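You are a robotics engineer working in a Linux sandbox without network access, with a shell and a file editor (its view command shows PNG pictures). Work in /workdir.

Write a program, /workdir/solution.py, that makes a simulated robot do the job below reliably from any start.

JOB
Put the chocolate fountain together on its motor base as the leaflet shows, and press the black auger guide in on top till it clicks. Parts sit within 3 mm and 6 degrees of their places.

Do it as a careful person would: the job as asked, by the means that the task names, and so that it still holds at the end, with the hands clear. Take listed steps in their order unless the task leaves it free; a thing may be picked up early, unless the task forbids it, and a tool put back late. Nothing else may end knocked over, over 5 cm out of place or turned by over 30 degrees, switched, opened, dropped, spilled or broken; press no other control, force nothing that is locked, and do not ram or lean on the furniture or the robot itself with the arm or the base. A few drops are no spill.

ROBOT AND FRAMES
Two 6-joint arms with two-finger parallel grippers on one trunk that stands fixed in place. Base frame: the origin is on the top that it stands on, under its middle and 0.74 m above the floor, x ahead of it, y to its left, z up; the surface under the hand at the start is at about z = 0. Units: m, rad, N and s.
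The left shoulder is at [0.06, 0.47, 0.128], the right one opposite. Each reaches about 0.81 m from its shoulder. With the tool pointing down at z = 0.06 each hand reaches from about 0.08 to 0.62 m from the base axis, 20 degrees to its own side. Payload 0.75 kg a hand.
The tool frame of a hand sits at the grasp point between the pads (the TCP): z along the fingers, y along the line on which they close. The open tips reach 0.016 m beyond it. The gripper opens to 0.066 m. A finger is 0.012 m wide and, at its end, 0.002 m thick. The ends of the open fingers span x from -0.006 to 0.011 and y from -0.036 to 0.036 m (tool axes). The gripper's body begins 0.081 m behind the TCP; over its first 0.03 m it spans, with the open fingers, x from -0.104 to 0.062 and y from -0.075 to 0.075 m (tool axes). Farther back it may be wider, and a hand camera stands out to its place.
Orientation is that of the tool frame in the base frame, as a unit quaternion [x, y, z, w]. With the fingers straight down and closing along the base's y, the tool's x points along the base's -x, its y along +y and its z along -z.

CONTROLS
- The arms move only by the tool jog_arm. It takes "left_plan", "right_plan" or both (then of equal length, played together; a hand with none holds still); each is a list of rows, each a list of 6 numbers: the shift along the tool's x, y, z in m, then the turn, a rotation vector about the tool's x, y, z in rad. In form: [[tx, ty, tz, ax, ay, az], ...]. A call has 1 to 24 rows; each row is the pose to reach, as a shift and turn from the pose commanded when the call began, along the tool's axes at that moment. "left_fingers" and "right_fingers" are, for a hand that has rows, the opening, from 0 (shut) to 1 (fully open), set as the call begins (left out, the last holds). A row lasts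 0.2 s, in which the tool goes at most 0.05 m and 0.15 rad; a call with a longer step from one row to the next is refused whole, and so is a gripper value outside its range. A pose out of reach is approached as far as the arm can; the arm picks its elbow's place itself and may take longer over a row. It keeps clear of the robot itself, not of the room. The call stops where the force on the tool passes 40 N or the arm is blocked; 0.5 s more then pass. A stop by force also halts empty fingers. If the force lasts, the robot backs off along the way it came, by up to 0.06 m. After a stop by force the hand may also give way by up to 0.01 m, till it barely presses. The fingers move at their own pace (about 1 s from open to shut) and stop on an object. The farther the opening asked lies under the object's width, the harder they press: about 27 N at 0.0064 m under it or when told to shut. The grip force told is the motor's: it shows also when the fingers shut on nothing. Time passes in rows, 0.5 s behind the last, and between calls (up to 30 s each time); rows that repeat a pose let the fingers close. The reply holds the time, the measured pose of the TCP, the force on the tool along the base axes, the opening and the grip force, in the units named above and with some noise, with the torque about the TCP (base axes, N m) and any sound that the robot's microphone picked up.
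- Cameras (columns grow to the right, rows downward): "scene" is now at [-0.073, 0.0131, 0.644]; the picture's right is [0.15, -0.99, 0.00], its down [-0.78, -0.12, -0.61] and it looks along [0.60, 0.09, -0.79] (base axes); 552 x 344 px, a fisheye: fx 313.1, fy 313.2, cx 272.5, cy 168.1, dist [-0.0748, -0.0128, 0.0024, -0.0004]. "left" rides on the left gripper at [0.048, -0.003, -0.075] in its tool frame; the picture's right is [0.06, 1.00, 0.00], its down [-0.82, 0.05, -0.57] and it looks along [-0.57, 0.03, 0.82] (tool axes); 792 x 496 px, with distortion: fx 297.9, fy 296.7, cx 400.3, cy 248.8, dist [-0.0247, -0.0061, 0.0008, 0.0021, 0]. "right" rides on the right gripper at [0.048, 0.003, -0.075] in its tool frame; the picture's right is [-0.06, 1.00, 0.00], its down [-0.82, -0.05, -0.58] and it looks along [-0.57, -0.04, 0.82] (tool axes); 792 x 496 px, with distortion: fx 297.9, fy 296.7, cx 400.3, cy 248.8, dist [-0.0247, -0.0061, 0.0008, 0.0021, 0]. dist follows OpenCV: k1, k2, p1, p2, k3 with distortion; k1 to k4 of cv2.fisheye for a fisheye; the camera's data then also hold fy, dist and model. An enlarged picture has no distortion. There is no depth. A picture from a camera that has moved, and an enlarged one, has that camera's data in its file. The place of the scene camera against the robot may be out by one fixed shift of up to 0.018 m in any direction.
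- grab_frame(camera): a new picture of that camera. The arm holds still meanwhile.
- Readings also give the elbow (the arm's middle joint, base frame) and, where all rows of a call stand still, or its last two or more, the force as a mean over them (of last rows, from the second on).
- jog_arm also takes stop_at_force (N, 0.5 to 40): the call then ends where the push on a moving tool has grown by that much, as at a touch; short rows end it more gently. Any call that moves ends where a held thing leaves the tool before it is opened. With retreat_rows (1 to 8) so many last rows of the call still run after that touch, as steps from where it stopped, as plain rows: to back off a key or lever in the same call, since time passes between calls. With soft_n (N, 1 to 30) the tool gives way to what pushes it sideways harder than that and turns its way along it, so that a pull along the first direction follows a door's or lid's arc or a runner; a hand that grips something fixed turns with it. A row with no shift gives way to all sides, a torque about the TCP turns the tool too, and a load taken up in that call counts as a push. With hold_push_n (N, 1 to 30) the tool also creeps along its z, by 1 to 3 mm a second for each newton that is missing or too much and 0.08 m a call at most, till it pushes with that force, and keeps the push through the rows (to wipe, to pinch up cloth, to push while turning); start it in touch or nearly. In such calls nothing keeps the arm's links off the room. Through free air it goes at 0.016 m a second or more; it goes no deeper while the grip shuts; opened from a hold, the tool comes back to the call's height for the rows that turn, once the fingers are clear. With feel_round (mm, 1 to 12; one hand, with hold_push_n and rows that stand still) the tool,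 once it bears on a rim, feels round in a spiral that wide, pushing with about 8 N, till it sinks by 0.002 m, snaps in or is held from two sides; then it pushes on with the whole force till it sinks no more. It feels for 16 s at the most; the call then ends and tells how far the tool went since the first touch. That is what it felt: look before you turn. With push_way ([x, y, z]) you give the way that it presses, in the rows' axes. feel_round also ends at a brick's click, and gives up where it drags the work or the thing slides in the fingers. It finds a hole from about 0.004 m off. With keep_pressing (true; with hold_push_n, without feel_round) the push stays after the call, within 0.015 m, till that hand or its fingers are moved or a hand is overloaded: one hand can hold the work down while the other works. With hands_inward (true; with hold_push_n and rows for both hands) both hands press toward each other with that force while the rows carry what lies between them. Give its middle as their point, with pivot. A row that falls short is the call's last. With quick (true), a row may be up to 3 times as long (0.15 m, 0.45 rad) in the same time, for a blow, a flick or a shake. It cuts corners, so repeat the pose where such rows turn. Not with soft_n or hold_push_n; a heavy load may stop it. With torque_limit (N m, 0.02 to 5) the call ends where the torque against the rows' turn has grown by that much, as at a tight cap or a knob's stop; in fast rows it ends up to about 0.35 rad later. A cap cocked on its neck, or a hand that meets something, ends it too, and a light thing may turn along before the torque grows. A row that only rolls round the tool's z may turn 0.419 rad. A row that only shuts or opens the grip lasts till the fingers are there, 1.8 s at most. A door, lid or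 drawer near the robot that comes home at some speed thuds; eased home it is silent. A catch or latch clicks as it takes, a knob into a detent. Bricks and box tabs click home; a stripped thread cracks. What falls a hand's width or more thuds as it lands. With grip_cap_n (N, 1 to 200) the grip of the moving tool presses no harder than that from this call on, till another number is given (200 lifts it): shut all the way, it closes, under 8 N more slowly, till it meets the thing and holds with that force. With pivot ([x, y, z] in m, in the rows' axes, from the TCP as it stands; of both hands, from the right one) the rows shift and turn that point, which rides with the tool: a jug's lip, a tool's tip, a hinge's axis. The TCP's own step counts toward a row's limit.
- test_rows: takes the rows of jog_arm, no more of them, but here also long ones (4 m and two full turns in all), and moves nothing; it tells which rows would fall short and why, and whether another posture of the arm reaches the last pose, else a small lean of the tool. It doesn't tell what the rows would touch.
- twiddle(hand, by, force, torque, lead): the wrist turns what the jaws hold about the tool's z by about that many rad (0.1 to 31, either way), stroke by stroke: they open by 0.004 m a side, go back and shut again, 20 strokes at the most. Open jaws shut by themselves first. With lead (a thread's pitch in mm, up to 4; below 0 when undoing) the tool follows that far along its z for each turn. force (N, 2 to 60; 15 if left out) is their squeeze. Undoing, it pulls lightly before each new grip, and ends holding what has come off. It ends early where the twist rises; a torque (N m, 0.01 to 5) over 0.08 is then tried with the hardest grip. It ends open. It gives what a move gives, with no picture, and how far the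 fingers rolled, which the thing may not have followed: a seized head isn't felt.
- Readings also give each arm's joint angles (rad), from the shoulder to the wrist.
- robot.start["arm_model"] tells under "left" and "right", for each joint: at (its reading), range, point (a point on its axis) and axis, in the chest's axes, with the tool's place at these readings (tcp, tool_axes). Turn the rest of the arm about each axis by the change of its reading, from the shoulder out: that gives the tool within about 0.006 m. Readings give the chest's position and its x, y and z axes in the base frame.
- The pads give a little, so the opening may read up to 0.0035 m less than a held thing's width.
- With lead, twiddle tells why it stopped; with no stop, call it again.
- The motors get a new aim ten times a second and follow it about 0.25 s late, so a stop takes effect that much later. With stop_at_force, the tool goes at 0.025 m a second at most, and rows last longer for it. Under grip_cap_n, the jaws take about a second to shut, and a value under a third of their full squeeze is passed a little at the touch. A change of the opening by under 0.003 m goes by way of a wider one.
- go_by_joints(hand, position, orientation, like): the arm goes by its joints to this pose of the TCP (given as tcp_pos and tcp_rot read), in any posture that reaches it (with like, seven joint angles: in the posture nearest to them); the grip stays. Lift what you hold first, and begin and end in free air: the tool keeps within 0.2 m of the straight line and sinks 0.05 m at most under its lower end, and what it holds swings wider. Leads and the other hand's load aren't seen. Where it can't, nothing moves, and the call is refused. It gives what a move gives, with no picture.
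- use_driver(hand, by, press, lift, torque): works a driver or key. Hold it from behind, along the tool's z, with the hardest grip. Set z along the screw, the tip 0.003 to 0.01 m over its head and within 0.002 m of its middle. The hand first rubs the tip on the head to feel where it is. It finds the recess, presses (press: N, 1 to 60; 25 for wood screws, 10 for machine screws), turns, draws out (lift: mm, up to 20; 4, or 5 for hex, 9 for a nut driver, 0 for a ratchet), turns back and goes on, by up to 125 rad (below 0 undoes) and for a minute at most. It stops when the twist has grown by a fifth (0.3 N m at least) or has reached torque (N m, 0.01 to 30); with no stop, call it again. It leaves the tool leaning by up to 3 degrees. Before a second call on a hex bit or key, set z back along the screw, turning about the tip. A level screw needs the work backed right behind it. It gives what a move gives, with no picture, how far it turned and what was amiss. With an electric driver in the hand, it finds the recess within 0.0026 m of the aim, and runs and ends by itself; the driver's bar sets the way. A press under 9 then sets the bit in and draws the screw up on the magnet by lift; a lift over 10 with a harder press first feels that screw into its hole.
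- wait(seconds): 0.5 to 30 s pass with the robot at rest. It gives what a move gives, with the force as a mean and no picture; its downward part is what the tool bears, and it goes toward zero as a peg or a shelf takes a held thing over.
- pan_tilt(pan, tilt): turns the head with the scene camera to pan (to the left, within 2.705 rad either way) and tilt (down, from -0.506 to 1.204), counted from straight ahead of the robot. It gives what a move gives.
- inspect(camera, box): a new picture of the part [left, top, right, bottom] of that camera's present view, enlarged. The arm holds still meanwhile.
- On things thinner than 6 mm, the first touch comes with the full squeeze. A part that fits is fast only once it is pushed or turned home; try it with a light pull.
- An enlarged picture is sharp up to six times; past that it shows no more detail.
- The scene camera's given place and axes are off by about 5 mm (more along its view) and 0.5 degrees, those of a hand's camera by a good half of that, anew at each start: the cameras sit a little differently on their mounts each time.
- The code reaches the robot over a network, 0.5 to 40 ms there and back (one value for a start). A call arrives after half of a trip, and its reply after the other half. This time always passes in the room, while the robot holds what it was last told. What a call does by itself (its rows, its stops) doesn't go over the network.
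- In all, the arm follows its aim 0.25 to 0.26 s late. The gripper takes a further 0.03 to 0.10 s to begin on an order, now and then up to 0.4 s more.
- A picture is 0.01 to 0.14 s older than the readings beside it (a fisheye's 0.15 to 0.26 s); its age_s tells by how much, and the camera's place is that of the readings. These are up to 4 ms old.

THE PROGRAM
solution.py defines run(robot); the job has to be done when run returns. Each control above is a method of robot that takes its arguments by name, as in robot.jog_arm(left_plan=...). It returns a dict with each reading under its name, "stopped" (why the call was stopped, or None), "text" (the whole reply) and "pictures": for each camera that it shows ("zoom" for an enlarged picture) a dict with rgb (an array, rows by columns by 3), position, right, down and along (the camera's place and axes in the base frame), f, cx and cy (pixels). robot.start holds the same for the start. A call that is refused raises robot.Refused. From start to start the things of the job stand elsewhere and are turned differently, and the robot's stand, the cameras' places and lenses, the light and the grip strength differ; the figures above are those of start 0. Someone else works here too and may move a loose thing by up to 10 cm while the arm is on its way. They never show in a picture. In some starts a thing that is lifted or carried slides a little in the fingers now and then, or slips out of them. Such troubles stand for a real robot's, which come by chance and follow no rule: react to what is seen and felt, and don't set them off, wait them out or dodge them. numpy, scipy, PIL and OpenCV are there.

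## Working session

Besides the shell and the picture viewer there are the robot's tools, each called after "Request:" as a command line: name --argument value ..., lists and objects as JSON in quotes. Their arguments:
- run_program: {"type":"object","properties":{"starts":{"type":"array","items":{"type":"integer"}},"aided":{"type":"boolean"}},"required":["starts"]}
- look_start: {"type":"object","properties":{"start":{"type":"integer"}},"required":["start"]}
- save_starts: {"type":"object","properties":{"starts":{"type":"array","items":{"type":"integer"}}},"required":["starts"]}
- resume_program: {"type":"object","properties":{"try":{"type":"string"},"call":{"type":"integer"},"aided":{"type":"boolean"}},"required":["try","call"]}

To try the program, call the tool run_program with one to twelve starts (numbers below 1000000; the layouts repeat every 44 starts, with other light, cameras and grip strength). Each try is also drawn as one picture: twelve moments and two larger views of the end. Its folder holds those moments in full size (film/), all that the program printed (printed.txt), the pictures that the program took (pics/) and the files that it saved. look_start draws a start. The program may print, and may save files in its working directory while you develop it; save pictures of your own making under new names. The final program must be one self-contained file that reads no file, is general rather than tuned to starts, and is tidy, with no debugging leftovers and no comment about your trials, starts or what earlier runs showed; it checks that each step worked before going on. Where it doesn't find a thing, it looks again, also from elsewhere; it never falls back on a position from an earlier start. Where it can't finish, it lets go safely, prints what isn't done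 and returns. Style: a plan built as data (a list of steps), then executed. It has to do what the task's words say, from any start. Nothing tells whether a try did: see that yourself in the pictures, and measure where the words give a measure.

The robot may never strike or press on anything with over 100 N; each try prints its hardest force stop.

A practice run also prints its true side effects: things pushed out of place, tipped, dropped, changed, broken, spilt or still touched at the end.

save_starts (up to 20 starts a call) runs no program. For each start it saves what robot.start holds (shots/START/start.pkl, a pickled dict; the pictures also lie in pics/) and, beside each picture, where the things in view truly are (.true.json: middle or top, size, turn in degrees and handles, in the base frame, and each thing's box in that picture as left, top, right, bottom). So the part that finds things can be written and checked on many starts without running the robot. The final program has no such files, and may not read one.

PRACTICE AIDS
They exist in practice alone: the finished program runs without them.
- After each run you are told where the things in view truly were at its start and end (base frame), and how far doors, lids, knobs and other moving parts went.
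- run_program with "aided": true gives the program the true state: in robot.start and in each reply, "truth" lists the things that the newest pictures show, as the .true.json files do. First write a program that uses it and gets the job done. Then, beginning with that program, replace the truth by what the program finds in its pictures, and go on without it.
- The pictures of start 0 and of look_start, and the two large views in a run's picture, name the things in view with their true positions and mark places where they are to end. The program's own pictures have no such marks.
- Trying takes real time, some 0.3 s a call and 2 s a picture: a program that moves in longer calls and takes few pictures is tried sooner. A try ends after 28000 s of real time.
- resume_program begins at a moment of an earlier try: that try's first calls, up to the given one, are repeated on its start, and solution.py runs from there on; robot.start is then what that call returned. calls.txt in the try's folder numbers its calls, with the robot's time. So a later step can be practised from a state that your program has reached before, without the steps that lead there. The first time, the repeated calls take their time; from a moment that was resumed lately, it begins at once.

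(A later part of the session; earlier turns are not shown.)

```bash
cd /workdir/dev; cat head.py link.py arm.py
```

```text
import itertools
from collections import namedtuple

import cv2
import numpy as np
from scipy.spatial import ConvexHull
from scipy.spatial.transform import Rotation



# ---------------------------------------------------------------- arms

JOINTS = [0, 1, 3, 4, 5, 6]
OPEN_GAP = 0.066
PADS = np.array([0.003, 0.0, 0.010])
FINGER_BALLS = np.array([(3, 3, 9, 6), (3, 5, -3, 9), (3, 8, -20, 13), (-10, 12, -42, 13), (15, 12, -42, 13),
                         (-15, 14, -63, 15), (20, 14, -63, 15)]) / 1000
BODY_BALLS = np.array([(49, 0, -78, 15), (-85, -12, -122, 32), (-85, 12, -122, 32), (0, 0, -145, 36), (0, 0, -200, 40)]
                      + [(x, y, -100, 23) for x in (-13, 13) for y in (-58, -20, 20, 58)]) / 1000
FINGERS = slice(0, 2 * len(FINGER_BALLS))
HAND = slice(0, FINGERS.stop + len(BODY_BALLS))
UPPER_ARM = slice(-5, None)


def tool_axes(heading, lean):
    """The tool pointing down, leaning toward the heading, its fingers closing level."""
    return about(2, heading) @ about(1, np.pi - lean)


class Linkage:
    """An arm's kinematics: waist, shoulder, elbow and a roll-pitch-roll wrist. All of it works on arrays."""

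    def __init__(self, model, chest):
        points = np.array(model["point"])
        self.shoulder = points[1] + chest
        self.signs = np.ones(6)
        self.signs[[0, 3, 5]] = np.sign(model["axis"][0][2])
        upper = points[3] - points[1]
        self.upper = np.linalg.norm(upper)
        self.fore = np.linalg.norm(points[5] - points[3])
        self.hand = np.linalg.norm(model["tcp"] - points[5])
        waist = self.signs[0] * model["at"][0]
        self.bend = np.arctan2(upper[:2] @ (np.cos(waist), np.sin(waist)), upper[2]) - model["at"][1]
        self.limits = np.array(model["range"])[JOINTS].T

    def links(self, q):
        """The upper arm's corner, the elbow, the wrist and the tool's pose."""
        q = np.moveaxis(q, -1, 0)
        waist = about(2, q[0])
        corner = self.shoulder + waist @ about(1, q[1]) @ UP * self.upper * np.cos(self.bend)
        elbow = self.shoulder + waist @ about(1, q[1] + self.bend) @ UP * self.upper
        forearm = waist @ about(1, q[1] + q[2])
        wrist = elbow + forearm @ UP * self.fore
        R = forearm @ about(2, q[3]) @ about(1, q[4]) @ about(2, q[5])
        return corner, elbow, wrist, pose(wrist + R @ UP * self.hand, R)

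    def tool(self, q):
        return self.links(q)[3]

    def solve(self, T, flip=0):
        """Joint angles for tool poses, with the forearm rolled over if flip is 1; NaN where out of reach."""
        x, y, z = np.moveaxis(T[..., :3, 3] - T[..., :3, 2] * self.hand - self.shoulder, -1, 0)
        cosine = (x * x + y * y + z * z - self.upper ** 2 - self.fore ** 2) / (2 * self.upper * self.fore)
        knee = np.arccos(np.where(abs(cosine) < 1, cosine, np.nan))
        rise = np.arctan2(np.hypot(x, y), z) - np.arctan2(self.fore * np.sin(knee), self.upper + self.fore * cosine)
        waist = np.arctan2(y, x)
        W = about(1, -rise - knee) @ about(2, -waist) @ T[..., :3, :3]
        roll = wrapped(np.arctan2(W[..., 1, 2], W[..., 0, 2]) + flip * np.pi)
        W = about(2, -roll) @ W
        return np.stack([waist, rise - self.bend, knee + self.bend, roll, np.arctan2(W[..., 0, 2], W[..., 2, 2]),
                         np.arctan2(W[..., 1, 0], W[..., 1, 1])], -1)

    def jacobian(self, q, point=(0, 0, 0)):
        """How a point of the tool shifts and turns with each joint."""
        T, moved = self.tool(q), self.tool(q + 1e-5 * np.eye(6))
        shifts = (moved - T)[:, :3] @ np.r_[point, 1]
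        return np.c_[shifts, rotation_vector(moved[:, :3, :3] @ T[:3, :3].T)].T * 1e5

    def balls(self, q, gap=OPEN_GAP):
        """Balls (x, y, z, radius) that cover the fingers, the hand's body, the forearm and the upper arm."""
        corner, elbow, wrist, T = self.links(q)
        finger = FINGER_BALLS + (0, gap / 2, 0, 0)
        hand = np.vstack([finger, finger * (1, -1, 1, 1), BODY_BALLS])
        centres = [hand[:, :3] @ np.swapaxes(T[..., :3, :3], -1, -2) + T[..., None, :3, 3]]
        for low, high in ((wrist, elbow), (self.shoulder + 0 * corner, corner)):
            centres.append(low[..., None, :] + np.linspace(0.2, 1, 5)[:, None] * (high - low)[..., None, :])
        centres = np.concatenate(centres, -2)
        radii = np.broadcast_to(np.r_[hand[:, 3], [0.035] * 10][:, None], centres.shape[:-1] + (1,))
        return np.concatenate([centres, radii], -1)

    def bearing(self, point):
        return np.arctan2(point[1] - self.shoulder[1], point[0] - self.shoulder[0])


class Trouble(Exception):
    """Something went wrong that a new try may mend."""


def divided(corners, counts):
    """A joint path with each of its legs cut into so many pieces."""
    legs = [np.linspace(a, b, count, endpoint=False) for a, b, count in zip(corners, corners[1:], counts)]
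    return np.vstack(legs + [corners[-1]])


class Arm:
    """One arm: its readings, what the cameras have shown of their errors, and its moves."""

    STIFFNESS = np.array([80, 230, 240, 27, 74, 27])
    ERROR_SIZE = np.array([0.02, 0.015, 0.015, 0.05, 0.03, 0.05, 0.008, 0.008])
    ERROR_DRIFT = np.array([0.002, 0.005, 0.005, 0.015, 0.01, 0.01, 0.001, 0.001])

    def __init__(self, robot, side):
        self.robot, self.side = robot, side
        model, chest = robot.start["arm_model"][side], np.array(robot.start["chest position"])
        self.nominal, self.linkage = Linkage(model, chest), Linkage(model, chest)
        self.offsets = np.zeros(6)
        self.doubt = np.diag(self.ERROR_SIZE ** 2)
        self.slack = np.array([0.003, 0.007, 0.006, 0.004, 0.002, 0.003])
        self.lag = np.zeros(6)
        self.clicked = False
        self.read(robot.start)
        self.aim = self.corrected_at = self.q
        self.mount = inverse(self.nominal.tool(self.q)) @ camera_pose(robot.start["pictures"][side])
        self.mount_error = np.eye(4)

    def read(self, reply):
        """Take the joint angles from a reply, refined by the finer reading of the tool's pose."""
        def reading(name):
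            return np.array(reply[f"{self.side}_{name}"])

        q = reading("joint angles")[JOINTS] * self.nominal.signs
        T = self.nominal.tool(q)
        R = Rotation.from_quat(reading("tcp_rot")).as_matrix()
        miss = difference(T, pose(reading("tcp_pos"), R))
        weights = np.repeat([20.0, 1.0], 3)
        J = self.nominal.jacobian(q) * weights[:, None]
        self.q = q + np.linalg.solve(J.T @ J + np.eye(6), J.T @ (miss * weights))
        self.gap, self.force = float(reading("finger_gap")), reading("ft_force")
        self.clicked |= any(sound in reply["text"] for sound in ("snap", "click"))

    @property
    def joints(self):
        return self.q + self.offsets

    @property
    def lead(self):
        """How far the motors' aim has to lie above the arm to bear its weight."""
        return self.aim - self.q - self.lag

    @property
    def tool(self):
        return self.linkage.tool(self.joints)

    def balls(self):
        return self.linkage.balls(self.joints, self.gap)

    def true_camera(self, given):
        """The best knowledge of the hand camera's pose, from the pose that its picture gives."""
        return self.tool @ inverse(self.mount_error) @ inverse(self.nominal.tool(self.q)) @ given

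    def correct(self, local, true, noise):
        """Learn the arm's errors from the true origin and axis of a frame given in the tool's frame."""
        travel = min(1.0, 0.1 + np.linalg.norm(self.q - self.corrected_at))
        self.doubt = self.doubt + np.diag((travel * self.ERROR_DRIFT) ** 2)
        self.corrected_at = self.q
        J = np.c_[self.linkage.jacobian(self.joints, local[:3, 3])[:5], np.eye(5, 2)]
        gain = self.doubt @ J.T @ np.linalg.inv(J @ self.doubt @ J.T + np.diag(np.square(noise)))
        change = gain @ way_to(self.tool @ local, true)[:5]
        self.doubt = self.doubt - gain @ J @ self.doubt
        self.offsets = self.offsets + change[:6]
        self.linkage.shoulder = self.linkage.shoulder + np.r_[change[6:], 0]

    def jog(self, rows, fingers=None, **options):
        options[f"{self.side}_plan"] = np.asarray(rows, float).tolist()
        if fingers is not None:
            options[f"{self.side}_fingers"] = fingers
        reply = self.robot.jog_arm(**options)
        self.read(reply)
        return reply

    def set_gap(self, gap):
        self.jog(np.zeros((2, 6)), min(gap / OPEN_GAP, 1.0))

    def aim_at(self, q):
        """Give the motors a known aim close to where they are."""
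        T, like = self.nominal.tool(q), np.zeros(7)
        like[JOINTS] = q * self.nominal.signs
        self.read(self.robot.go_by_joints(hand=self.side, position=T[:3, 3].tolist(), like=like.tolist(),
                                          orientation=Rotation.from_matrix(T[:3, :3]).as_quat().tolist()))
        self.aim, self.lag = q, np.zeros(6)

    def strides(self, path):
        """The length of each leg of a joint path, in rows at travelling speed."""
        T = self.linkage.tool(path)
        turns = rotation_vector(T[1:, :3, :3] @ np.swapaxes(T[:-1, :3, :3], 1, 2))
        return np.max([np.linalg.norm(np.diff(T[:, :3, 3], axis=0), axis=1) / 0.035,
                       np.linalg.norm(turns, axis=1) / 0.095, abs(np.diff(path, axis=0)).max(1) / 0.15], axis=0)

    def paced(self, path, speed):
        """The joint path from here, cut into rows that go at this share of the travelling speed."""
        dense = divided([self.joints, *path], [30] * len(path))
        along = np.r_[0, np.cumsum(self.strides(dense))] / speed
        marks = np.linspace(0, along[-1], int(along[-1]) + 2)[1:]
        return np.array([np.interp(marks, along, joint) for joint in dense.T]).T

    def go(self, path, speed=1.0):
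        """Go along a joint path, taking up the slack of each joint that turns back."""
        aims, last, lead = [self.aim], self.joints, self.lead
        for q in self.paced(path, speed):
            moving = abs(q - last) > 2e-4
            self.lag, last = np.where(moving, np.sign(q - last) * self.slack, self.lag), np.where(moving, q, last)
            aims.append(q - self.offsets + lead + self.lag)
        self.play(aims + [aims[-1]] * (1 + min(2, len(aims) // 3)), lead)

    def play(self, aims, lead):
        """Give the motors one aim after the other. Where the arm is stopped, it stays there with this lead."""
        aims = divided(aims, (self.strides(np.array(aims)) / 1.3).astype(int) + 1)
        poses = self.nominal.tool(aims)
        for first in range(0, len(poses) - 1, 24):
            rows = inverse(poses[first]) @ poses[first + 1:first + 25]
            stopped = self.jog(np.c_[rows[:, :3, 3], rotation_vector(rows[:, :3, :3])])["stopped"]
            self.aim = aims[first + len(rows)]
            if stopped:
                self.aim_at(self.q + lead)
                raise Trouble(f"the {self.side} arm was stopped: {stopped}")

    def path_through(self, local, goals):
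        """A joint path that takes a frame on the tool straight through the origins and axes of the goals."""
        q, path = self.joints, []
        weights = np.array([1, 1, 1, 0.15, 0.15, 0.03])
        for goal in goals:
            start = self.linkage.tool(q) @ local
            way = way_to(start, goal)
            count = int(np.linalg.norm(way * weights) / 0.01) + 1
            for aim in [nudged(start, way * k / count) for k in range(1, count + 1)]:
                for _ in range(3):
                    J = self.linkage.jacobian(q, local[:3, 3]) * weights[:, None]
                    miss = way_to(self.linkage.tool(q) @ local, aim) * weights
                    q = q + np.linalg.solve(J.T @ J + 0.008 ** 2 * np.eye(6), J.T @ miss)
                path.append(q)
        return path

    def gauge(self):
        """Measure each joint's slack under the present load, by a small swing up and back."""
        swing = np.array([0.012, 0.016, 0.016, 0.016, -0.016, 0.016])
        self.aim_at(self.aim)
        for _ in range(2):
            self.go([self.joints - swing], 0.15)
            before = self.q
            self.go([self.joints + swing], 0.15)
            short = 1 - (self.q - before) / swing
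            self.slack = np.clip(self.slack + short * abs(swing) / 2, 0.001, 0.03)
            self.lag = np.sign(swing) * self.slack
            if short.max() < 0.75:
                break

    def land(self, local, goal):
        """Back off a little and come down on the goal. The joints then trail their aims alike each time."""
        above, target = (self.path_through(local, [raised(goal, height)])[-1] for height in (0.007, 0.0))
        run = target - above
        way = np.where(abs(run) > 0.002, np.sign(run), np.where(self.lag < 0, -1, 1))
        start = target - way * np.maximum(abs(run), 0.005)
        self.go([start, target], 0.12)

    def bring(self, local, goal, tolerance=0.002, speed=0.35):
        """Take a frame on the tool straight to the goal through free air."""
        if np.linalg.norm(way_to(self.tool @ local, goal)[:3]) > 0.005:
            self.go(self.path_through(local, [goal]), speed)
        for attempt in range(4):
            miss = np.linalg.norm(way_to(self.tool @ local, goal)[:3] * (1, 1, 0.5))
            if miss < tolerance:
                return
            if attempt > 1 and miss > 0.006:
                raise Trouble(f"something is in the {self.side} hand's way")
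            self.land(local, goal)

    def press(self, force, seconds, **options):
        """Creep straight down till the tool pushes with this force, then ease off."""
        lower = self.path_through(np.eye(4), [raised(self.tool, -0.005)])[-1] - self.joints + self.aim
        way = unit((inverse(self.nominal.tool(self.aim)) @ self.nominal.tool(lower))[:3, 3])
        lead = self.lead
        self.jog(np.zeros((round(seconds / 0.2), 6)), hold_push_n=force, push_way=way.tolist(), **options)
        self.aim_at(self.q + lead)

    def press_to_click(self, forces):
        """Bear straight down on what the tool rests on, harder and harder till it clicks, then ease off."""
        rest, lead, start = self.aim - self.lag, self.lead, self.tool @ pose(PADS)
        give = -self.linkage.jacobian(self.joints, PADS)[2] / self.STIFFNESS
        for force in forces:
            aside = np.linalg.norm(way_to(start, self.tool @ pose(PADS))[:2])
            if self.clicked or aside > 0.004:
                break
            aim = rest + give * force + np.clip(give * force, -self.slack, self.slack)
            self.play(divided([self.aim, aim, aim], (2, 2)), lead)
        self.aim_at(self.q + lead)
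```

```bash
cd /workdir/dev; cat room.py cell.py
```

```text
# ---------------------------------------------------------------- planning

LEANS = np.arange(-8, 9) * 0.14
HEADINGS = np.arange(-12, 12) * np.pi / 12
CLUTTER_HEIGHT = 0.065
SIDE_LIMIT = 0.575
Posture = namedtuple("Posture", "cost joints")


class Room:
    """What an arm has to keep clear of: upright cylinders, the other arm, and whatever surrounds the work area."""

    def __init__(self, cylinders, fence, other_arm):
        self.cylinders = np.array(cylinders, float)
        self.fence = fence
        self.other_arm = other_arm

    def beyond(self, points):
        """How far the points lie outside the work area, and how far of that is away from the robot."""
        outside = points[..., :2] @ self.fence[:, :2].T + self.fence[:, 2]
        return outside.max(-1), outside[..., self.fence[:, 0] > 0.7].max(-1, initial=-1)

    def gaps(self, points, width=0.0, skip=None):
        """The distance from points, or level discs of this radius, to the nearest thing."""
        x, y, z = np.moveaxis(points[..., None, :3], -1, 0)
        cx, cy, radius, top = self.cylinders.T
        gaps = np.hypot(np.maximum(np.hypot(x - cx, y - cy) - radius - width, 0), np.maximum(z - top, 0))
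        if skip is not None:
            gaps = np.where(skip, 1.0, gaps)
        outside, ahead = self.beyond(points)
        clutter = np.clip(CLUTTER_HEIGHT + 1.5 * (ahead + width - 0.02), CLUTTER_HEIGHT, 0.27)
        around = np.hypot(np.maximum(0.04 - outside - width, 0), np.maximum(points[..., 2] - clutter, 0))
        return np.min([gaps.min(-1), around, SIDE_LIMIT - abs(points[..., 1]) - width], axis=0)

    def clearances(self, linkage, q, gap=OPEN_GAP):
        """The room around each of the arm's balls. The fingers may touch what stands in line with the pads."""
        balls = linkage.balls(q, gap)
        pads = linkage.tool(q)[..., :2, :] @ np.r_[PADS, 1]
        skip = np.zeros(balls.shape[:-1] + (len(self.cylinders),), bool)
        skip[..., FINGERS, :] = np.linalg.norm(pads[..., None, None, :] - self.cylinders[:, :2], axis=-1) < 0.012
        skip[..., UPPER_ARM, :] = np.linalg.norm(self.cylinders[:, :2] - linkage.shoulder[:2], axis=1) < 0.03
        room = np.minimum(self.gaps(balls, skip=skip), balls[..., 2] + 0.005)
        room[..., HAND] = np.minimum(room[..., HAND], ball_gaps(balls[..., HAND, :], balls[..., UPPER_ARM, :]) - 0.01)
        return np.minimum(room, ball_gaps(balls, self.other_arm) - 0.01) - balls[..., 3]

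    def postures(self, linkage, point, rise, gap, sights=()):
        """For each lean, the best way to bring the pads down onto a point from so far above it.

        sights: pairs of points and an eye from which the arm shouldn't hide them."""
        R = tool_axes(linkage.bearing(point) + HEADINGS[:, None], LEANS[:, None, None])
        T = pose(point + np.linspace(rise, 0, 3)[:, None] * UP - R @ PADS, R)
        q = np.concatenate([linkage.solve(T, flip) for flip in (0, 1)], axis=1)
        low, high = linkage.limits
        knee = q[..., 2] - linkage.bend
        usable = (((q > low + 0.12) & (q < high - 0.12)).all((2, 3)) & (knee.min(2) > 0.38)
                  & (abs(np.diff(q, axis=2)).max((2, 3)) < 0.7))
        cost, good = np.full(usable.shape, np.inf), q[usable]
        if len(good):
            room = self.clearances(linkage, good, gap).min((1, 2))
            cost[usable] = (0.4 * good[:, -1, 3] ** 2 + 0.2 * good[:, -1, 5] ** 2
                            + shortfall(abs(good[..., 4]).min(1), 0.35) + shortfall(knee[usable].min(1), 0.75)
                            + np.where(room > 0.004, 1.5 * shortfall(room, 0.025), np.inf))
            screen = Balls(linkage.balls(good[:, -1], gap / 2))
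            for points, eye in sights:
                cost[usable] += 2 * screen.hides(points, eye).mean(1) ** 2
        best = cost.argmin(1)
        return Posture(cost.min(1), q[np.arange(len(LEANS)), best, 0])

    def route(self, linkage, start, goal, gap=OPEN_GAP, load=None):
        """The shortest clear joint path among some simple ones. load: the held part's frame and radius."""
        def room(q):
            around = self.clearances(linkage, q, gap)
            if load is None:
                return around
            T = linkage.tool(q) @ load[0]
            tilt = np.hypot(T[:, 0, 2], T[:, 1, 2])
            below = self.gaps(T[:, :3, 3] - UP * load[1] * tilt[:, None], load[1])
            inner = ball_gaps(T[:, None, :3, 3], np.vstack([self.other_arm]))[:, 0] - load[1]
            upper = ball_gaps(T[:, None, :3, 3], linkage.balls(q)[:, UPPER_ARM])[:, 0] - load[1]
            return np.c_[around, below, inner, upper, 0.1 * (T[:, 2, 2] - 0.5)]

        def raised(q, shoulder, elbow):
            pitch = q[4] + (q[1] + q[2] - shoulder - elbow) * np.cos(q[3])
            return np.clip([q[0], shoulder, elbow, q[3], pitch, q[5]], *(linkage.limits + [[0.1], [-0.1]]))

        def length(path):
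            return (abs(np.diff(path, axis=0)) * (1, 1, 1, 0.5, 0.5, 0.5)).max(1).sum()

        def clear(path):
            legs = (np.linspace(a, b, int(length([a, b]) / 0.04) + 2) for a, b in zip(path, path[1:]))
            return all((room(leg) >= needed).all() for leg in legs)

        needed = np.minimum(room(np.array([start, goal])).min(0) - 0.003, 0.025)
        paths = [[start, goal]]
        for shoulder, elbow in itertools.product(np.arange(-0.8, 0.81, 0.16), np.arange(0.8, 2.41, 0.2)):
            first, middle, last = (raised(q, shoulder, elbow) for q in (start, (start + goal) / 2, goal))
            paths += [[start, *stops, goal] for stops in ([first], [middle], [last], [first, last])]
        path = next(filter(clear, sorted(paths, key=length)), None)
        if path is None:
            chance = np.random.default_rng(0)
            stops = start + chance.random((1500, 1)) * (goal - start) + chance.normal(0, 0.4, (1500, 6))
            stops = np.clip(stops, *(linkage.limits + [[0.1], [-0.1]]))
            stops = stops[(room(stops) >= needed).all(1) & (stops[:, 2] > linkage.bend + 0.3)][:150]
            firsts, lasts = ([q for q in stops if clear([end, q])] for end in (start, goal))
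            paths = [[start, first, last, goal] for first in firsts for last in lasts]
            path = next(filter(clear, sorted(paths, key=length)[:200]), None)
        return path and path[1:]


def ball_gaps(points, balls):
    """The distance from each point to the surface of the nearest ball."""
    apart = np.linalg.norm(points[..., :, None, :3] - balls[..., None, :, :3], axis=-1)
    return (apart - balls[..., None, :, 3]).min(-1)


def shortfall(value, wanted):
    return np.maximum(0, 1 - value / wanted) ** 2


# ---------------------------------------------------------------- looking

BASE = "motor base"
ON_TABLE = (0.004, 0.004, 0.0007, 0.004, 0.004, 0.2)
ON_TOWER = (0.003, 0.003, 0.0003, 0.004, 0.004, 1e-4)


def spun(T, shape):
    """T with each of the spins about its axis that the shape has to be tried at."""
    return [T @ pose(np.zeros(3), about(2, spin)) for spin in shape.spins]


def tilted(T, shape, angle):
    """T itself and T tilted by this angle to six sides, about the shape's middle."""
    middle = pose(UP * shape.height / 2)
    return [T] + [nudged(T @ middle, np.r_[0, 0, 0, axis * angle]) @ inverse(middle) for axis in circle(6)]


def aligner(T, goal):
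    """The motion that puts T's origin and axis on those of the goal."""
    return nudged(T, way_to(T, goal)) @ inverse(T)


def upright(T, height=0.0):
    """T stood upright at this height, keeping its spin."""
    return pose(np.r_[T[:2, 3], height], turn(turn_between(T[:3, 2], UP)) @ T[:3, :3])


class Cell:
    """The robot with its cameras, and where the parts are known to be."""

    def __init__(self, robot):
        self.robot = robot
        self.arms = {side: Arm(robot, side) for side in ("left", "right")}
        self.lenses = dict(robot.start["pictures"])
        self.scene = camera_pose(self.lenses["scene"])
        self.fixes = {camera: np.eye(4) for camera in ("scene", "left", "right")}
        self.poses = {}
        self.tower = [BASE]
        self.fence = np.array([[1.0, 0.0, -0.5]])

    def other(self, arm):
        return self.arms["right" if arm.side == "left" else "left"]

    def camera(self, name):
        if name == "scene":
            return self.fixes[name] @ self.scene
        arm = self.arms[name]
        return self.fixes[name] @ arm.tool @ inverse(arm.mount_error) @ arm.mount

    def settle(self):
        reply = self.robot.wait(seconds=0.5)
        for arm in self.arms.values():
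            arm.read(reply)

    def picture(self, name, box):
        return self.robot.inspect(camera=name, box=[int(round(edge)) for edge in box])["pictures"]["zoom"]

    def view(self, name, picture):
        given = camera_pose(picture)
        return View(picture, self.fixes[name] @ (given if name == "scene" else self.arms[name].true_camera(given)))

    def look(self, name, shape, T, margin):
        """An enlarged view of the shape at T with a margin around it, or None if that is out of the picture."""
        lens = self.lenses[name]
        size = np.array(lens["rgb"].shape[1::-1])
        ring = circle(12) * (shape.radius + margin)
        points = apply(inverse(self.camera(name)) @ T, np.vstack([ring - UP * margin,
                                                                  ring + UP * (shape.height + margin)]))
        angle = np.arctan2(np.linalg.norm(points[:, :2], axis=1), points[:, 2])
        bent = angle * (1 + lens["dist"][0] * angle ** 2) if name == "scene" else np.tan(np.minimum(angle, 1.3))
        pixels = unit(points[:, :2]) * bent[:, None] * lens["f"] + (lens["cx"], lens["cy"])
        low, high = np.maximum(pixels.min(0), 0), np.minimum(pixels.max(0), size)
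        if (high - low < 12).any():
            return None
        middle, half = (low + high) / 2, np.maximum((high - low) / 2, size / 14)
        return self.view(name, self.picture(name, np.r_[np.maximum(middle - half, 0), np.minimum(middle + half, size)]))

    def overview(self, name):
        """All that a camera shows of the table, put together from enlarged pictures."""
        if name == "scene":
            boxes = [(u - 75, v - 75, u + 75, v + 75) for u in (140, 265, 390) for v in (110, 235)]
        else:
            boxes = [(u, v, u + 416, v + 260) for u in (0, 376) for v in (0, 236)]
        return self.view(name, joined([self.picture(name, box) for box in boxes], 800 if name == "scene" else 550))

    def bodies(self, without=()):
        """All that may hide a part: the other parts and the arms."""
        return ([(Balls(arm.balls()), np.eye(4)) for arm in self.arms.values()]
                + [(SHAPES[name], T) for name, T in self.poses.items() if name not in without])

    def calibrate_hand(self, arm):
        """Find how the hand's camera sits on its mount, from where the open fingertips show."""
        picture = self.picture(arm.side, (200, 110, 600, 360))
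        view = View(picture, inverse(arm.nominal.tool(arm.q)) @ camera_pose(picture))
        fit = seek([view], Fingertips(), [np.eye(4)], (0.009,) * 3, (0.004,) * 3 + (0.002,) * 3)
        if fit.score > SEEN:
            arm.mount_error = fit.pose
        return fit.score > SEEN

    def candidates(self, view, name, heights=(0.0,), step=0.003):
        """Places on the table, free of other parts, where the part's outline shows best: (score, pose), best first."""
        shape, found = SHAPES[name], []
        shifts, others = grid(0.06, 0.06, 0, step), self.bodies([name])
        for x, y, z in itertools.product(np.arange(-0.06, 0.55, 0.12), np.arange(-0.42, 0.55, 0.12), heights):
            found += peaks([view], shape, pose([x, y, z]), shifts, step, [], 2)
        free = [(score, T) for score, T in found if all(
            np.linalg.norm(T[:2, 3] - where[:2, 3]) > shape.radius + SHAPES[other].radius - 0.035 * (other == "basin")
            for other, where in self.poses.items() if other != name)]
        fits = [refine([view], shape, T, ON_TABLE[:2] + (0.004,) + ON_TABLE[3:], others, step + 0.001)
                for _, T in sorted(free, key=lambda peak: -peak[0])[:8]]
        return sorted([(fit.score, fit.pose) for fit in fits if fit.count > 20], key=lambda fit: -fit[0])

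    def confirm(self, name, camera, T, half):
        """Look closely for a part that should stand near T, and note its pose if it is there."""
        shape, low = SHAPES[name], SHAPES["auger stand"].height * (name == "auger")
        view = self.look(camera, shape, upright(T, low), half + 0.005)
        if view is None:
            return False
        starts = spun(upright(T, low), shape)
        fit = seek([view], shape, starts, (half, half, 0), ON_TABLE[:2] + (0.002,) + ON_TABLE[3:], self.bodies([name]))
        if fit.score < SEEN or fit.count < 25:
            return False
        self.poses[name] = upright(fit.pose, low)
        return True

    def find(self, name, views):
        """Search the whole table for a part: with the scene camera, then with those on the hands."""
        self.poses.pop(name, None)
        if name == "auger":
            return "auger stand" in self.poses and self.confirm(name, "scene", self.poses["auger stand"], 0.005)
        for camera in ("scene", "left", "right"):
            if camera not in views:
                views[camera] = self.overview(camera)
            for score, T in self.candidates(views[camera], name)[:1]:
                if score > 0.57 and self.confirm(name, camera, T, 0.008):
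                    return True
        return False

    def level_scene(self, view):
        """Correct the scene camera's height and tilt by the two widest parts, which stand on the table."""
        for name in ("basin", BASE):
            found = self.candidates(view, name, (-0.016, 0.0, 0.016), 0.005)
            close = found and self.look("scene", SHAPES[name], found[0][1], 0.012)
            if close:
                fit = seek([close], SHAPES[name], [found[0][1]], (0.012,) * 3, (0.02,) * 6, self.bodies([name]))
                if fit.score > SEEN:
                    self.poses[name] = fit.pose
        if self.poses:
            mean = np.mean(list(self.poses.values()), axis=0)
            table = pose(mean[:3, 3], turn(turn_between(UP, unit(mean[:3, 2]))))
            self.fixes["scene"] = upright(table) @ inverse(table)
            view.camera = self.fixes["scene"] @ view.camera
            self.poses = {name: upright(self.fixes["scene"] @ T) for name, T in self.poses.items()}

    def survey(self):
        """Find all parts, and fence in the area in which they stand."""
        self.scene = camera_pose(self.picture("scene", (0, 0, 200, 200)))
        views = {"scene": self.overview("scene")}
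        self.level_scene(views["scene"])
        for name in sorted(SHAPES, key=lambda name: -SHAPES[name].radius):
            if name not in self.poses:
                self.find(name, views)
        self.fence_in()

    def fence_in(self):
        rims = [T[:2, 3] + circle(16)[:, :2] * SHAPES[name].radius for name, T in self.poses.items()]
        if rims:
            self.fence = ConvexHull(np.vstack(rims)).equations

    def room(self, arm, without=(), extra=()):
        """The room for an arm's moves, leaving out the parts named."""
        cylinders = [(*self.scene[:2, 3], 0.04, 0.8), (*self.scene[:2, 3], 0.06, 0.04), *extra]
        for x, y, _ in (each.nominal.shoulder for each in self.arms.values()):
            cylinders += [(x, y, 0.115, 0.025), (x, y, 0.08, 0.085), (x, y, 0.05, 0.16)]
        for name, T in self.poses.items():
            if name not in without:
                cylinders += [(*T[:2, 3], radius, T[2, 3] + top) for radius, top in SHAPES[name].hull]
        return Room(cylinders, self.fence, self.other(arm).balls())

    def tower_body(self, host):
        """The host part with all that has been put on after it, in the host's frame."""
        names = [name for name in self.tower[self.tower.index(host):] if name != "auger" or "column" not in self.tower]
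        return names, Stack([(SHAPES[name], inverse(self.poses[host]) @ self.poses[name]) for name in names])

    def follow_tower(self, host):
        """Note where the tower stands now, as the scene camera sees it."""
        (names, body), T = self.tower_body(host), self.poses[host]
        for half in (0.007, 0.11):
            view = self.look("scene", body, T, half + 0.005)
            fit = seek([view], body, [T], (half, half, 0), ON_TOWER, self.bodies(names))
            if fit.score > 0.5:
                for name in self.tower:
                    self.poses[name] = pose(np.r_[fit.pose[:2, 3] - T[:2, 3], 0]) @ self.poses[name]
                return
        raise Trouble("the tower doesn't show")

    def train_on_tower(self, arm, host):
        """Correct a watching hand's camera so that it sees the tower where the scene camera does."""
        self.settle()
        for foot, half in ((BASE, 0.05), (host, 0.008)):
            (names, body), T = self.tower_body(foot), self.poses[foot]
            self.fixes[arm.side] = np.eye(4)
            view = self.look(arm.side, body, T, half + 0.004)
            starts = tilted(T, body, 0.05) if half > 0.01 else [T]
            fit = seek([view], body, starts, (half,) * 3, (0.02,) * 3 + (0.06, 0.06, 1e-4), self.bodies(names))
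            if fit.score < SEEN:
                raise Trouble(f"the {arm.side} hand's camera doesn't see the tower")
            seen = inverse(arm.tool) @ fit.pose
            arm.correct(seen, T, (0.002, 0.002, 0.002, 0.004, 0.004))
            self.fixes[arm.side] = aligner(arm.tool @ seen, T)

    def anchor(self, view, host, half=0.0):
        """Correct a view's camera so that it sees the tower where that is known to stand. Tells whether it shows."""
        (names, body), T = self.tower_body(host), self.poses[host]
        sigma = (FREE[:5] if half else (0.002,) * 3 + (0.01, 0.01)) + (1e-4,)
        if half:
            fit = seek([view], body, [T], (half,) * 3, sigma, self.bodies(names))
        else:
            fit = refine([view], body, T, sigma, self.bodies(names), 0.003)
        shows = fit.score > SEEN and fit.count > 50
        view.anchor, view.doubt = T[:3, 3], fit.spread if shows else np.diag(np.square(sigma))
        if shows:
            view.camera = aligner(fit.pose, T) @ view.camera
        return shows
```

```bash
cd /workdir/dev; cat job.py shapes.py
```

```text
# ---------------------------------------------------------------- the job

# seat: the part's height on its host. entry: how far above the seat it is lined up before it goes on.
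# grip: the height at which it is held. lean, most_lean: how far the hand should and may lean with it.
# click: whether it is pressed in.
Step = namedtuple("Step", "part host seat entry grip lean most_lean click", defaults=[False])
PLAN = [
    Step("basin", BASE, 0.0620, 0.034, 0.0120, 0.2, 0.45),
    Step("auger", BASE, 0.0740, 0.022, 0.1345, 0.7, 1.15),
    Step("column", "basin", 0.0042, 0.134, 0.1220, 0.3, 1.15),
    Step("large tier", "column", 0.0409, 0.056, 0.0275, 0.2, 0.85),
    Step("medium tier", "column", 0.0669, 0.053, 0.0275, 0.2, 0.85),
    Step("small tier", "column", 0.0929, 0.042, 0.0275, 0.2, 0.85),
    Step("crown", "column", 0.1340, 0.018, 0.0155, 0.2, 0.85),
    Step("auger guide", "column", 0.1404, 0.014, 0.0220, 0.1, 0.60, click=True),
]
Move = namedtuple("Move", "cost arm start end lift drop")
Region = namedtuple("Region", "radius height")
PUSH = 7


def opening(step):
    """How far the fingers open to pass the part down to where they hold it."""
    return min(2 * max(r for r, z in SHAPES[step.part].hull if z > step.grip - 0.006) + 0.026, OPEN_GAP)


class Job:
    def __init__(self, robot):
        self.robot = robot
        self.cell = Cell(robot)
        self.held = None

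    # -- moving about

    def travel(self, arm, goal, room, load=None):
        path = room.route(arm.linkage, arm.joints, goal, arm.gap, load)
        if path is None:
            raise Trouble(f"no clear way for the {arm.side} arm")
        self.cell.fixes[arm.side] = np.eye(4)
        arm.go(path)

    def stand_by(self, arm, point, extra=()):
        """Draw the arm back to its own side, with its camera looking at a point."""
        wrist = arm.linkage.shoulder + (0.25, 0, 0.32)
        way = np.asarray(point) - wrist
        lean = np.clip(np.arctan2(np.hypot(*way[:2]) - 0.03, -way[2] - 0.135) - 0.55, 0.2, 0.85)
        R = tool_axes(np.arctan2(way[1], way[0]), lean)
        goal = arm.linkage.solve(pose(wrist + R[:, 2] * arm.linkage.hand, R))
        if abs(goal - arm.joints).max() > 0.12:
            self.travel(arm, goal, self.cell.room(arm, extra=extra))
        if arm.gap < OPEN_GAP - 0.003:
            arm.set_gap(OPEN_GAP)

    def withdraw(self):
        """Both arms stand by, looking at the tower."""
        for arm in sorted(self.cell.arms.values(), key=lambda arm: arm.tool[2, 3]):
            self.stand_by(arm, raised(self.cell.poses[BASE], 0.16)[:3, 3])

    def rise(self, arm):
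        """Lift the empty hand straight up, clear of what stands around it."""
        tips = arm.tool @ pose(PADS)
        tops = [T[2, 3] + SHAPES[name].height for name, T in self.cell.poses.items()
                if np.linalg.norm(T[:2, 3] - tips[:2, 3]) < SHAPES[name].radius + 0.05]
        height = max(tops, default=0.02) + 0.045 - tips[2, 3]
        if height > 0:
            arm.go(arm.path_through(pose(PADS), [raised(tips, height)]), 0.35)

    # -- choosing

    def clear_height(self, name, T):
        """How far above T a part has to be to clear all that stands near."""
        tops = [where[2, 3] + top for other, where in self.cell.poses.items() if other != name
                for radius, top in SHAPES[other].hull
                if np.linalg.norm(where[:2, 3] - T[:2, 3]) < radius + SHAPES[name].radius + 0.035]
        return max(max(tops, default=0.0) - T[2, 3] + 0.03, 0.06)

    def moves(self, step, start, end):
        """The ways in which one arm can take the part from one pose to another, best first."""
        lift, drop = self.clear_height(step.part, start), self.clear_height(step.part, end)
        lift = max(lift, SHAPES[step.part].height - step.grip + 0.05)
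        joint = apply(end, np.vstack([circle(8) * SHAPES[step.part].radius + UP * z for z in (0, step.grip / 2)]))
        found = []
        for arm in self.cell.arms.values():
            room = self.cell.room(arm, [step.part])
            take = room.postures(arm.linkage, raised(start, step.grip)[:3, 3], lift, opening(step))
            sights = [(joint, self.cell.camera(name)[:3, 3]) for name in ("scene", self.cell.other(arm).side)]
            put = room.postures(arm.linkage, raised(end, step.grip)[:3, 3], drop, opening(step), sights)
            costs = take.cost + put.cost + (LEANS - step.lean) ** 2 + 2 * np.minimum(LEANS, 0) ** 2
            costs[abs(LEANS) > step.most_lean] = np.inf
            found += [Move(cost, arm, a, b, lift, drop) for cost, a, b in zip(costs, take.joints, put.joints)
                      if np.isfinite(cost)]
        return sorted(found, key=lambda move: move.cost)

    def choose(self, step, end):
        """The best move of the part to that pose for which there is a clear way, or None."""
        cell = self.cell
        for move in self.moves(step, cell.poses[step.part], end)[:6]:
            arm, load = move.arm, (self.aimed_grip(step, move), SHAPES[step.part].radius)
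            if (cell.room(arm).route(arm.linkage, arm.joints, move.start)
                    and cell.room(arm, [step.part]).route(arm.linkage, move.start, move.end, opening(step), load)):
                return move
        return None

    def aimed_grip(self, step, move):
        """The part's frame in the tool's frame, as the move means to hold it."""
        R = move.arm.linkage.tool(move.start)[:3, :3]
        return pose(PADS - R.T @ UP * step.grip, R.T)

    def goal(self, step, height=0.0):
        """The part's pose so far above its seat."""
        return raised(self.cell.poses[step.host], step.seat + height)

    def free_places(self, step):
        """Places on the table with room for the part, the roomiest first."""
        cell, radius = self.cell, SHAPES[step.part].radius
        spots = grid(0.16, 0.3, 0, 0.04) + (0.25, 0, 0)
        room = -spots[:, :2] @ cell.fence[:, :2].T - cell.fence[:, 2] + 0.02
        for name, T in cell.poses.items():
            size = SHAPES["basin"].radius + 0.03 if name == BASE else SHAPES[name].radius
            room = np.c_[room, np.linalg.norm(spots[:, :2] - T[:2, 3], axis=1) - size]
        room = room.min(1)
        return [pose(spots[k]) for k in np.argsort(-room)[:12] if room[k] > radius + 0.012]

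    # -- taking a part

    def look_before_grip(self, arm, name, half):
        """See the part from the hand that is about to take it; the arm learns its errors from that."""
        cell, shape, T = self.cell, SHAPES[name], self.cell.poses[name]
        cell.settle()
        view = cell.look(arm.side, shape, T, half + 0.005)
        starts = tilted(T, shape, 0.05) if half > 0.01 else [T]
        fit = seek([view], shape, starts, (half,) * 3, FREE, cell.bodies([name]))
        if fit.score < (SEEN if half > 0.01 else FAINT):
            raise Trouble(f"the {name} isn't where it was")
        local = inverse(arm.tool) @ fit.pose
        arm.correct(local, T, (0.005, 0.005, 0.0007, 0.004, 0.004))
        cell.poses[name] = arm.tool @ local

    def pick(self, step, move):
        """Take the part and lift it clear. Gives its frame in the tool's frame."""
        cell, arm, name, shape = self.cell, move.arm, step.part, SHAPES[step.part]
        self.travel(arm, move.start, cell.room(arm))
        arm.gauge()
        grip = self.aimed_grip(step, move)
        self.look_before_grip(arm, name, 0.028)
        if opening(step) < OPEN_GAP:
            arm.set_gap(opening(step))
        aside = pose(unit(arm.tool[:3, 0] * (-1, -1, 0)) * 0.022 * (name == "basin"))
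        arm.bring(grip, aside @ raised(cell.poses[name], shape.height - step.grip + 0.014), 0.004)
        self.look_before_grip(arm, name, 0.008)
        arm.go(arm.path_through(grip, [aside @ raised(cell.poses[name], 0.002), cell.poses[name]]), 0.25)
        for attempt in range(4):
            self.look_before_grip(arm, name, 0.007)
            miss = way_to(arm.tool @ grip, cell.poses[name])
            if np.linalg.norm(miss[:2]) < 0.0025 and -0.0015 < miss[2] < 0.0025:
                break
            if attempt == 3 and np.linalg.norm(miss[:3]) > 0.004:
                raise Trouble(f"the fingers don't get round the {name}")
            arm.land(grip, cell.poses[name])
        origin = cell.poses[name]
        grip = inverse(arm.tool) @ origin
        arm.set_gap(0.0)
        self.held = (step, move, grip, origin)
        arm.go(arm.path_through(grip, self.way_up(name, origin, move.lift)), 0.35)
        return self.check_grip(arm, name, grip)

    def way_up(self, name, T, lift):
        """Poses that lift a part, drawing it out from under the basin's rim if it stands there."""
        away = (T - self.cell.poses[BASE])[:3, 3] * (1, 1, 0)
        overlap = SHAPES["basin"].radius + SHAPES[name].radius + 0.018 - np.linalg.norm(away)
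        if "basin" not in self.cell.tower or overlap < 0 or T[2, 3] > 0.03:
            return [raised(T, lift)]
        return [raised(T, 0.035)] + [pose(unit(away) * overlap) @ raised(T, height) for height in (0.05, lift)]

    def check_grip(self, arm, name, grip):
        """See from the hand's own camera how the part sits in the fingers."""
        cell, shape = self.cell, SHAPES[name]
        cell.settle()
        T = arm.tool @ grip
        view = cell.look(arm.side, shape, T, 0.015)
        fit = seek([view], shape, tilted(T, shape, 0.05), (0.008,) * 3, FREE, cell.bodies([name]))
        if fit.score < SEEN:
            swung = [arm.tool @ pose(PADS, about(1, angle)) @ pose(-PADS) @ grip for angle in np.arange(-8, 9) * 0.08]
            fit = seek([view], shape, swung, (0.012,) * 3, FREE, cell.bodies([name]))
        if arm.gap < 0.003 or fit.score < FAINT:
            raise Trouble(f"the {name} isn't in the hand")
        cell.poses[name] = fit.pose
        grip = inverse(arm.tool) @ fit.pose
        self.held = self.held[:2] + (grip,) + self.held[3:]
        return grip

    def carry(self, step, move):
        """Take the part and bring it above the move's end. Gives its frame in the tool's frame."""
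        arm, grip = move.arm, self.pick(step, move)
        self.travel(arm, move.end, self.cell.room(arm, [step.part]), (grip, SHAPES[step.part].radius))
        arm.gauge()
        return self.check_grip(arm, step.part, grip)

    # -- putting a part on

    def sight(self, step, arm, grip, half):
        """See the held part against the tower with all three cameras. Gives its frame in the tool's frame anew."""
        cell, name, shape = self.cell, step.part, SHAPES[step.part]
        cell.settle()
        T = cell.poses[name] = arm.tool @ grip
        below = np.clip(T[2, 3] - self.goal(step)[2, 3], 0, 0.06) + 0.03
        region = Region(max(shape.radius, 0.035), shape.height + below)
        views = [cell.look(camera, region, raised(T, -below), half + 0.005)
                 for camera in ("scene", cell.other(arm).side, arm.side)]
        shown = [cell.anchor(view, step.host, span) for view, span in zip(views, (0, 0, half))]
        if not any(shown):
            raise Trouble("the tower isn't where it was")
        views, others = views if shown[2] else views[:2], cell.bodies([name])
        rough = seek(views, shape, tilted(T, shape, 0.04) if half > 0.01 else [T], (half,) * 3, FREE, others)
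        fit = blend(views, shape, rough.pose, T, (half,) * 3 + (0.1, 0.1, 0.4), others)
        if fit.score < FAINT:
            return self.check_grip(arm, name, grip)
        arm.correct(grip, fit.pose, np.sqrt(np.diag(fit.spread))[:5] + (0.0005, 0.0005, 0.0005, 0.005, 0.005))
        cell.poses[name] = fit.pose
        return inverse(arm.tool) @ fit.pose

    def line_up(self, step, arm, grip, height):
        goal = self.goal(step, height)
        for _ in range(3):
            arm.bring(grip, goal, 0.001)
            grip = self.sight(step, arm, grip, 0.005)
            miss = way_to(arm.tool @ grip, goal)
            if np.linalg.norm(miss[:2]) < 0.0012 and abs(miss[2]) < 0.003 and np.linalg.norm(miss[3:]) < 0.02:
                break
        return grip

    def seat(self, step, arm, grip, drop):
        """Lower the part onto its seat with a light push. Where it catches, line it up anew and feel round."""
        grip = self.sight(step, arm, grip, 0.018)
        arm.bring(grip, self.goal(step, drop - 0.012), 0.003)
        height, caught = step.entry, 0
        while caught < 6:
            grip = self.line_up(step, arm, grip, height)
            arm.press(PUSH - 3 * (step.click and not caught), 3.6, **(dict(feel_round=3) if caught % 2 else {}))
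            grip = self.sight(step, arm, grip, 0.007)
            reached = way_to(self.goal(step), arm.tool @ grip)[2]
            if reached < 0.003 + 0.002 * step.click:
                return grip
            caught += height - reached < 0.04
            height = min(reached + 0.005, step.entry)
        raise Trouble(f"the {step.part} doesn't go on")

    def let_go(self, step, arm):
        arm.set_gap(min(opening(step), arm.gap + 0.02))
        self.held = None
        self.rise(arm)

    def set_down(self, step, arm, grip, place):
        """Lower the held part onto a place on the table and let go."""
        arm.bring(grip, raised(place, 0.022), 0.002)
        arm.press(3, 2.6)
        self.cell.poses[step.part] = upright(arm.tool @ grip, place[2, 3])
        self.let_go(step, arm)

    def inspect(self, step, watcher):
        """See that the part sits in its place, with the hands clear."""
        cell, name, shape, goal = self.cell, step.part, SHAPES[step.part], self.goal(step)
        cell.settle()
        region = Region(max(shape.radius, 0.035), shape.height + 0.04)
        views = [cell.look(camera, region, raised(goal, -0.03), 0.01) for camera in ("scene", watcher.side)]
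        for view in views:
            cell.anchor(view, step.host)
        fit = seek(views, shape, [cell.poses[name]], (0.007,) * 3, FREE, cell.bodies([name]))
        miss = way_to(fit.pose, goal)
        cell.poses[name] = fit.pose
        if fit.score < FAINT or np.linalg.norm(miss[:3]) > 0.0028 or np.linalg.norm(miss[3:]) > 0.08:
            raise Trouble(f"the {name} doesn't sit in its place")
        cell.poses[name] = upright(fit.pose, goal[2, 3])

    # -- the steps

    def prepare(self):
        cell = self.cell
        for arm in cell.arms.values():
            arm.aim_at(arm.q - (0, 0.015, 0.01, 0, 0, 0))
            self.stand_by(arm, (0.27, 0.0, 0.05), extra=[(0.25, 0.0, 0.45, 0.16)])
        self.robot.pan_tilt(pan=0.0, tilt=1.0)
        for arm in cell.arms.values():
            cell.calibrate_hand(arm)
        cell.survey()

    def shift(self, step):
        """Move a part to a free place from which it can be put on."""
        for place in self.free_places(step):
            move = self.moves(step, place, self.goal(step)) and self.choose(step, place)
            if move:
                self.set_down(step, move.arm, self.carry(step, move), place)
                self.withdraw()
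                self.cell.confirm(step.part, "scene", place, 0.02)
                return
        raise Trouble(f"the {step.part} is out of reach")

    def fit_part(self, step):
        cell = self.cell
        self.withdraw()
        cell.follow_tower(step.host)
        move = self.choose(step, self.goal(step))
        if move is None:
            self.shift(step)
            move = self.choose(step, self.goal(step))
        if move is None:
            raise Trouble(f"the {step.part} is out of reach")
        arm = move.arm
        cell.train_on_tower(cell.other(arm), step.host)
        grip = self.carry(step, move)
        arm.clicked = False
        self.seat(step, arm, grip, move.drop)
        if step.click:
            arm.press_to_click(np.arange(10, 37, 3))
        self.let_go(step, arm)
        self.withdraw()
        self.inspect(step, cell.other(arm))
        cell.tower.append(step.part)

    def recover(self, step):
        """Put back what is held, draw the arms back and look for the part anew."""
        cell = self.cell
        if self.held:
            step, move, grip, origin = self.held
            arm = move.arm
            cell.settle()
            if arm.gap > 0.003:
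                T = arm.tool @ grip
                arm.go(arm.path_through(grip, [raised(T, self.clear_height(step.part, T))]), 0.35)
                self.travel(arm, move.start, cell.room(arm, [step.part]), (grip, SHAPES[step.part].radius))
                self.set_down(step, arm, grip, origin)
            self.held = None
        for arm in cell.arms.values():
            self.rise(arm)
        last = cell.poses.pop(step.part, None)
        self.withdraw()
        if not (last is not None and cell.confirm(step.part, "scene", last, 0.012) or cell.find(step.part, {})):
            raise Trouble(f"the {step.part} is lost")


def run(robot):
    job = Job(robot)
    job.prepare()
    for step in PLAN:
        for attempt in range(4):
            try:
                if attempt:
                    job.recover(step)
                job.fit_part(step)
                break
            except (Trouble, robot.Refused) as trouble:
                print(trouble)
        else:
            return


def tier_shape(rim, bore):
    collar = bore + 3.1
    dome = [(collar + (rim - collar) * s, z) for s, z in ((1, 0.5), (0.85, 7), (0.62, 14), (0.35, 18.5), (0, 20))]
    return Shape([(rim, 0)] + dome + [(collar, 33), (bore, 33), (bore, 16.7), (rim - 2, 0), (rim, 0)],
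                 [(bore, 33), (collar, 33), (bore, 16.7), (collar, 20), (rim, 0.1)])


def column_shape(radii, ledges, bore):
    heights = [0] + ledges
    section = [(r, z) for r, low, high in zip(radii, heights, ledges) for z in (low, high)]
    return Shape([(bore, 0)] + section + [(bore, ledges[-1]), (bore, 0)], section + [(bore, ledges[-1])],
                 [(r, low + 1, r, high - 1) for r, low, high in zip(radii, heights, ledges)])


SHAPES = {
    "motor base": Shape([(0, 0), (73, 0), (73, 10.5), (60.1, 61.8), (7.6, 62), (7.6, 73), (6.6, 74), (4, 74), (4, 92),
                         (0, 92)],
                        [(73, 0), (72.8, 10.5), (60.1, 61.8), (7.6, 62), (6.6, 74), (3.3, 92)],
                        [(72.5, 11.5, 60.3, 61), (7.6, 62, 7.6, 72.5), (4, 74.5, 4, 91)]),
    "basin": Shape([(8.35, 0), (60, 0), (90.4, 15.4), (99, 39), (101, 40), (101, 42), (96.5, 42), (87, 18), (60, 5),
                    (31.3, 4.8), (31.3, 17.6), (29.3, 17.6), (29.3, 4.2), (8.35, 4.2), (8.35, 0)],
                   [(101, 42), (101, 40), (96.5, 42), (90.4, 15.4), (31.3, 17.6), (29.3, 17.6), (31.3, 4.8),
                    (8.35, 4.2), (8.35, 1.8)]),
    "auger": Screw([(0, 0), (7.5, 0), (7.5, 24), (5, 28), (5, 128), (3, 128), (3, 140), (2, 142), (0, 142)],
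                   [(7.5, 0), (5, 128), (3, 128), (2, 142)], [(7.5, 0, 7.5, 24), (5, 29, 5, 128), (3, 128, 3, 140)],
                   (14.25, 6, 122, 29, 2.5)),
    "auger stand": Shape([(0, 0), (35, 0), (35, 11), (34, 12), (0, 12)], [(35, 0), (34.8, 10.7)], [(35, 1, 35, 10)]),
    "column": column_shape([28, 25.4, 22.8, 20.1, 17.1], [57.6, 83.6, 109.6, 133.5, 148], 15),
    "large tier": tier_shape(72, 25.65),
    "medium tier": tier_shape(58, 23.1),
    "small tier": tier_shape(45, 20.5),
    "crown": Shape([(17.9, 0), (22, 0), (22, 5), (28.5, 11.4), (29, 21), (27.4, 21), (26.6, 13.8), (17.9, 9),
                    (17.9, 0)],
                   [(29, 21), (27.4, 21), (28.5, 11.4), (26.6, 13.8), (17.9, 9), (17.9, 0), (22, 0), (22, 5)],
                   [(28.5, 12, 29, 21), (22, 0, 22, 5)]),
    "auger guide": Shape([(0, 0), (14.1, 0), (14.1, 7.6), (17, 7.6), (17, 10.6), (8.7, 12.5), (8.7, 32), (7, 34),
                          (0, 34)],
                         [(14.1, 0), (17, 7.6), (17, 10.6), (8.7, 12.5), (8.35, 32.4)],
                         [(8.7, 14, 8.7, 32), (14.1, 1, 14.1, 7.6)]),
}
```

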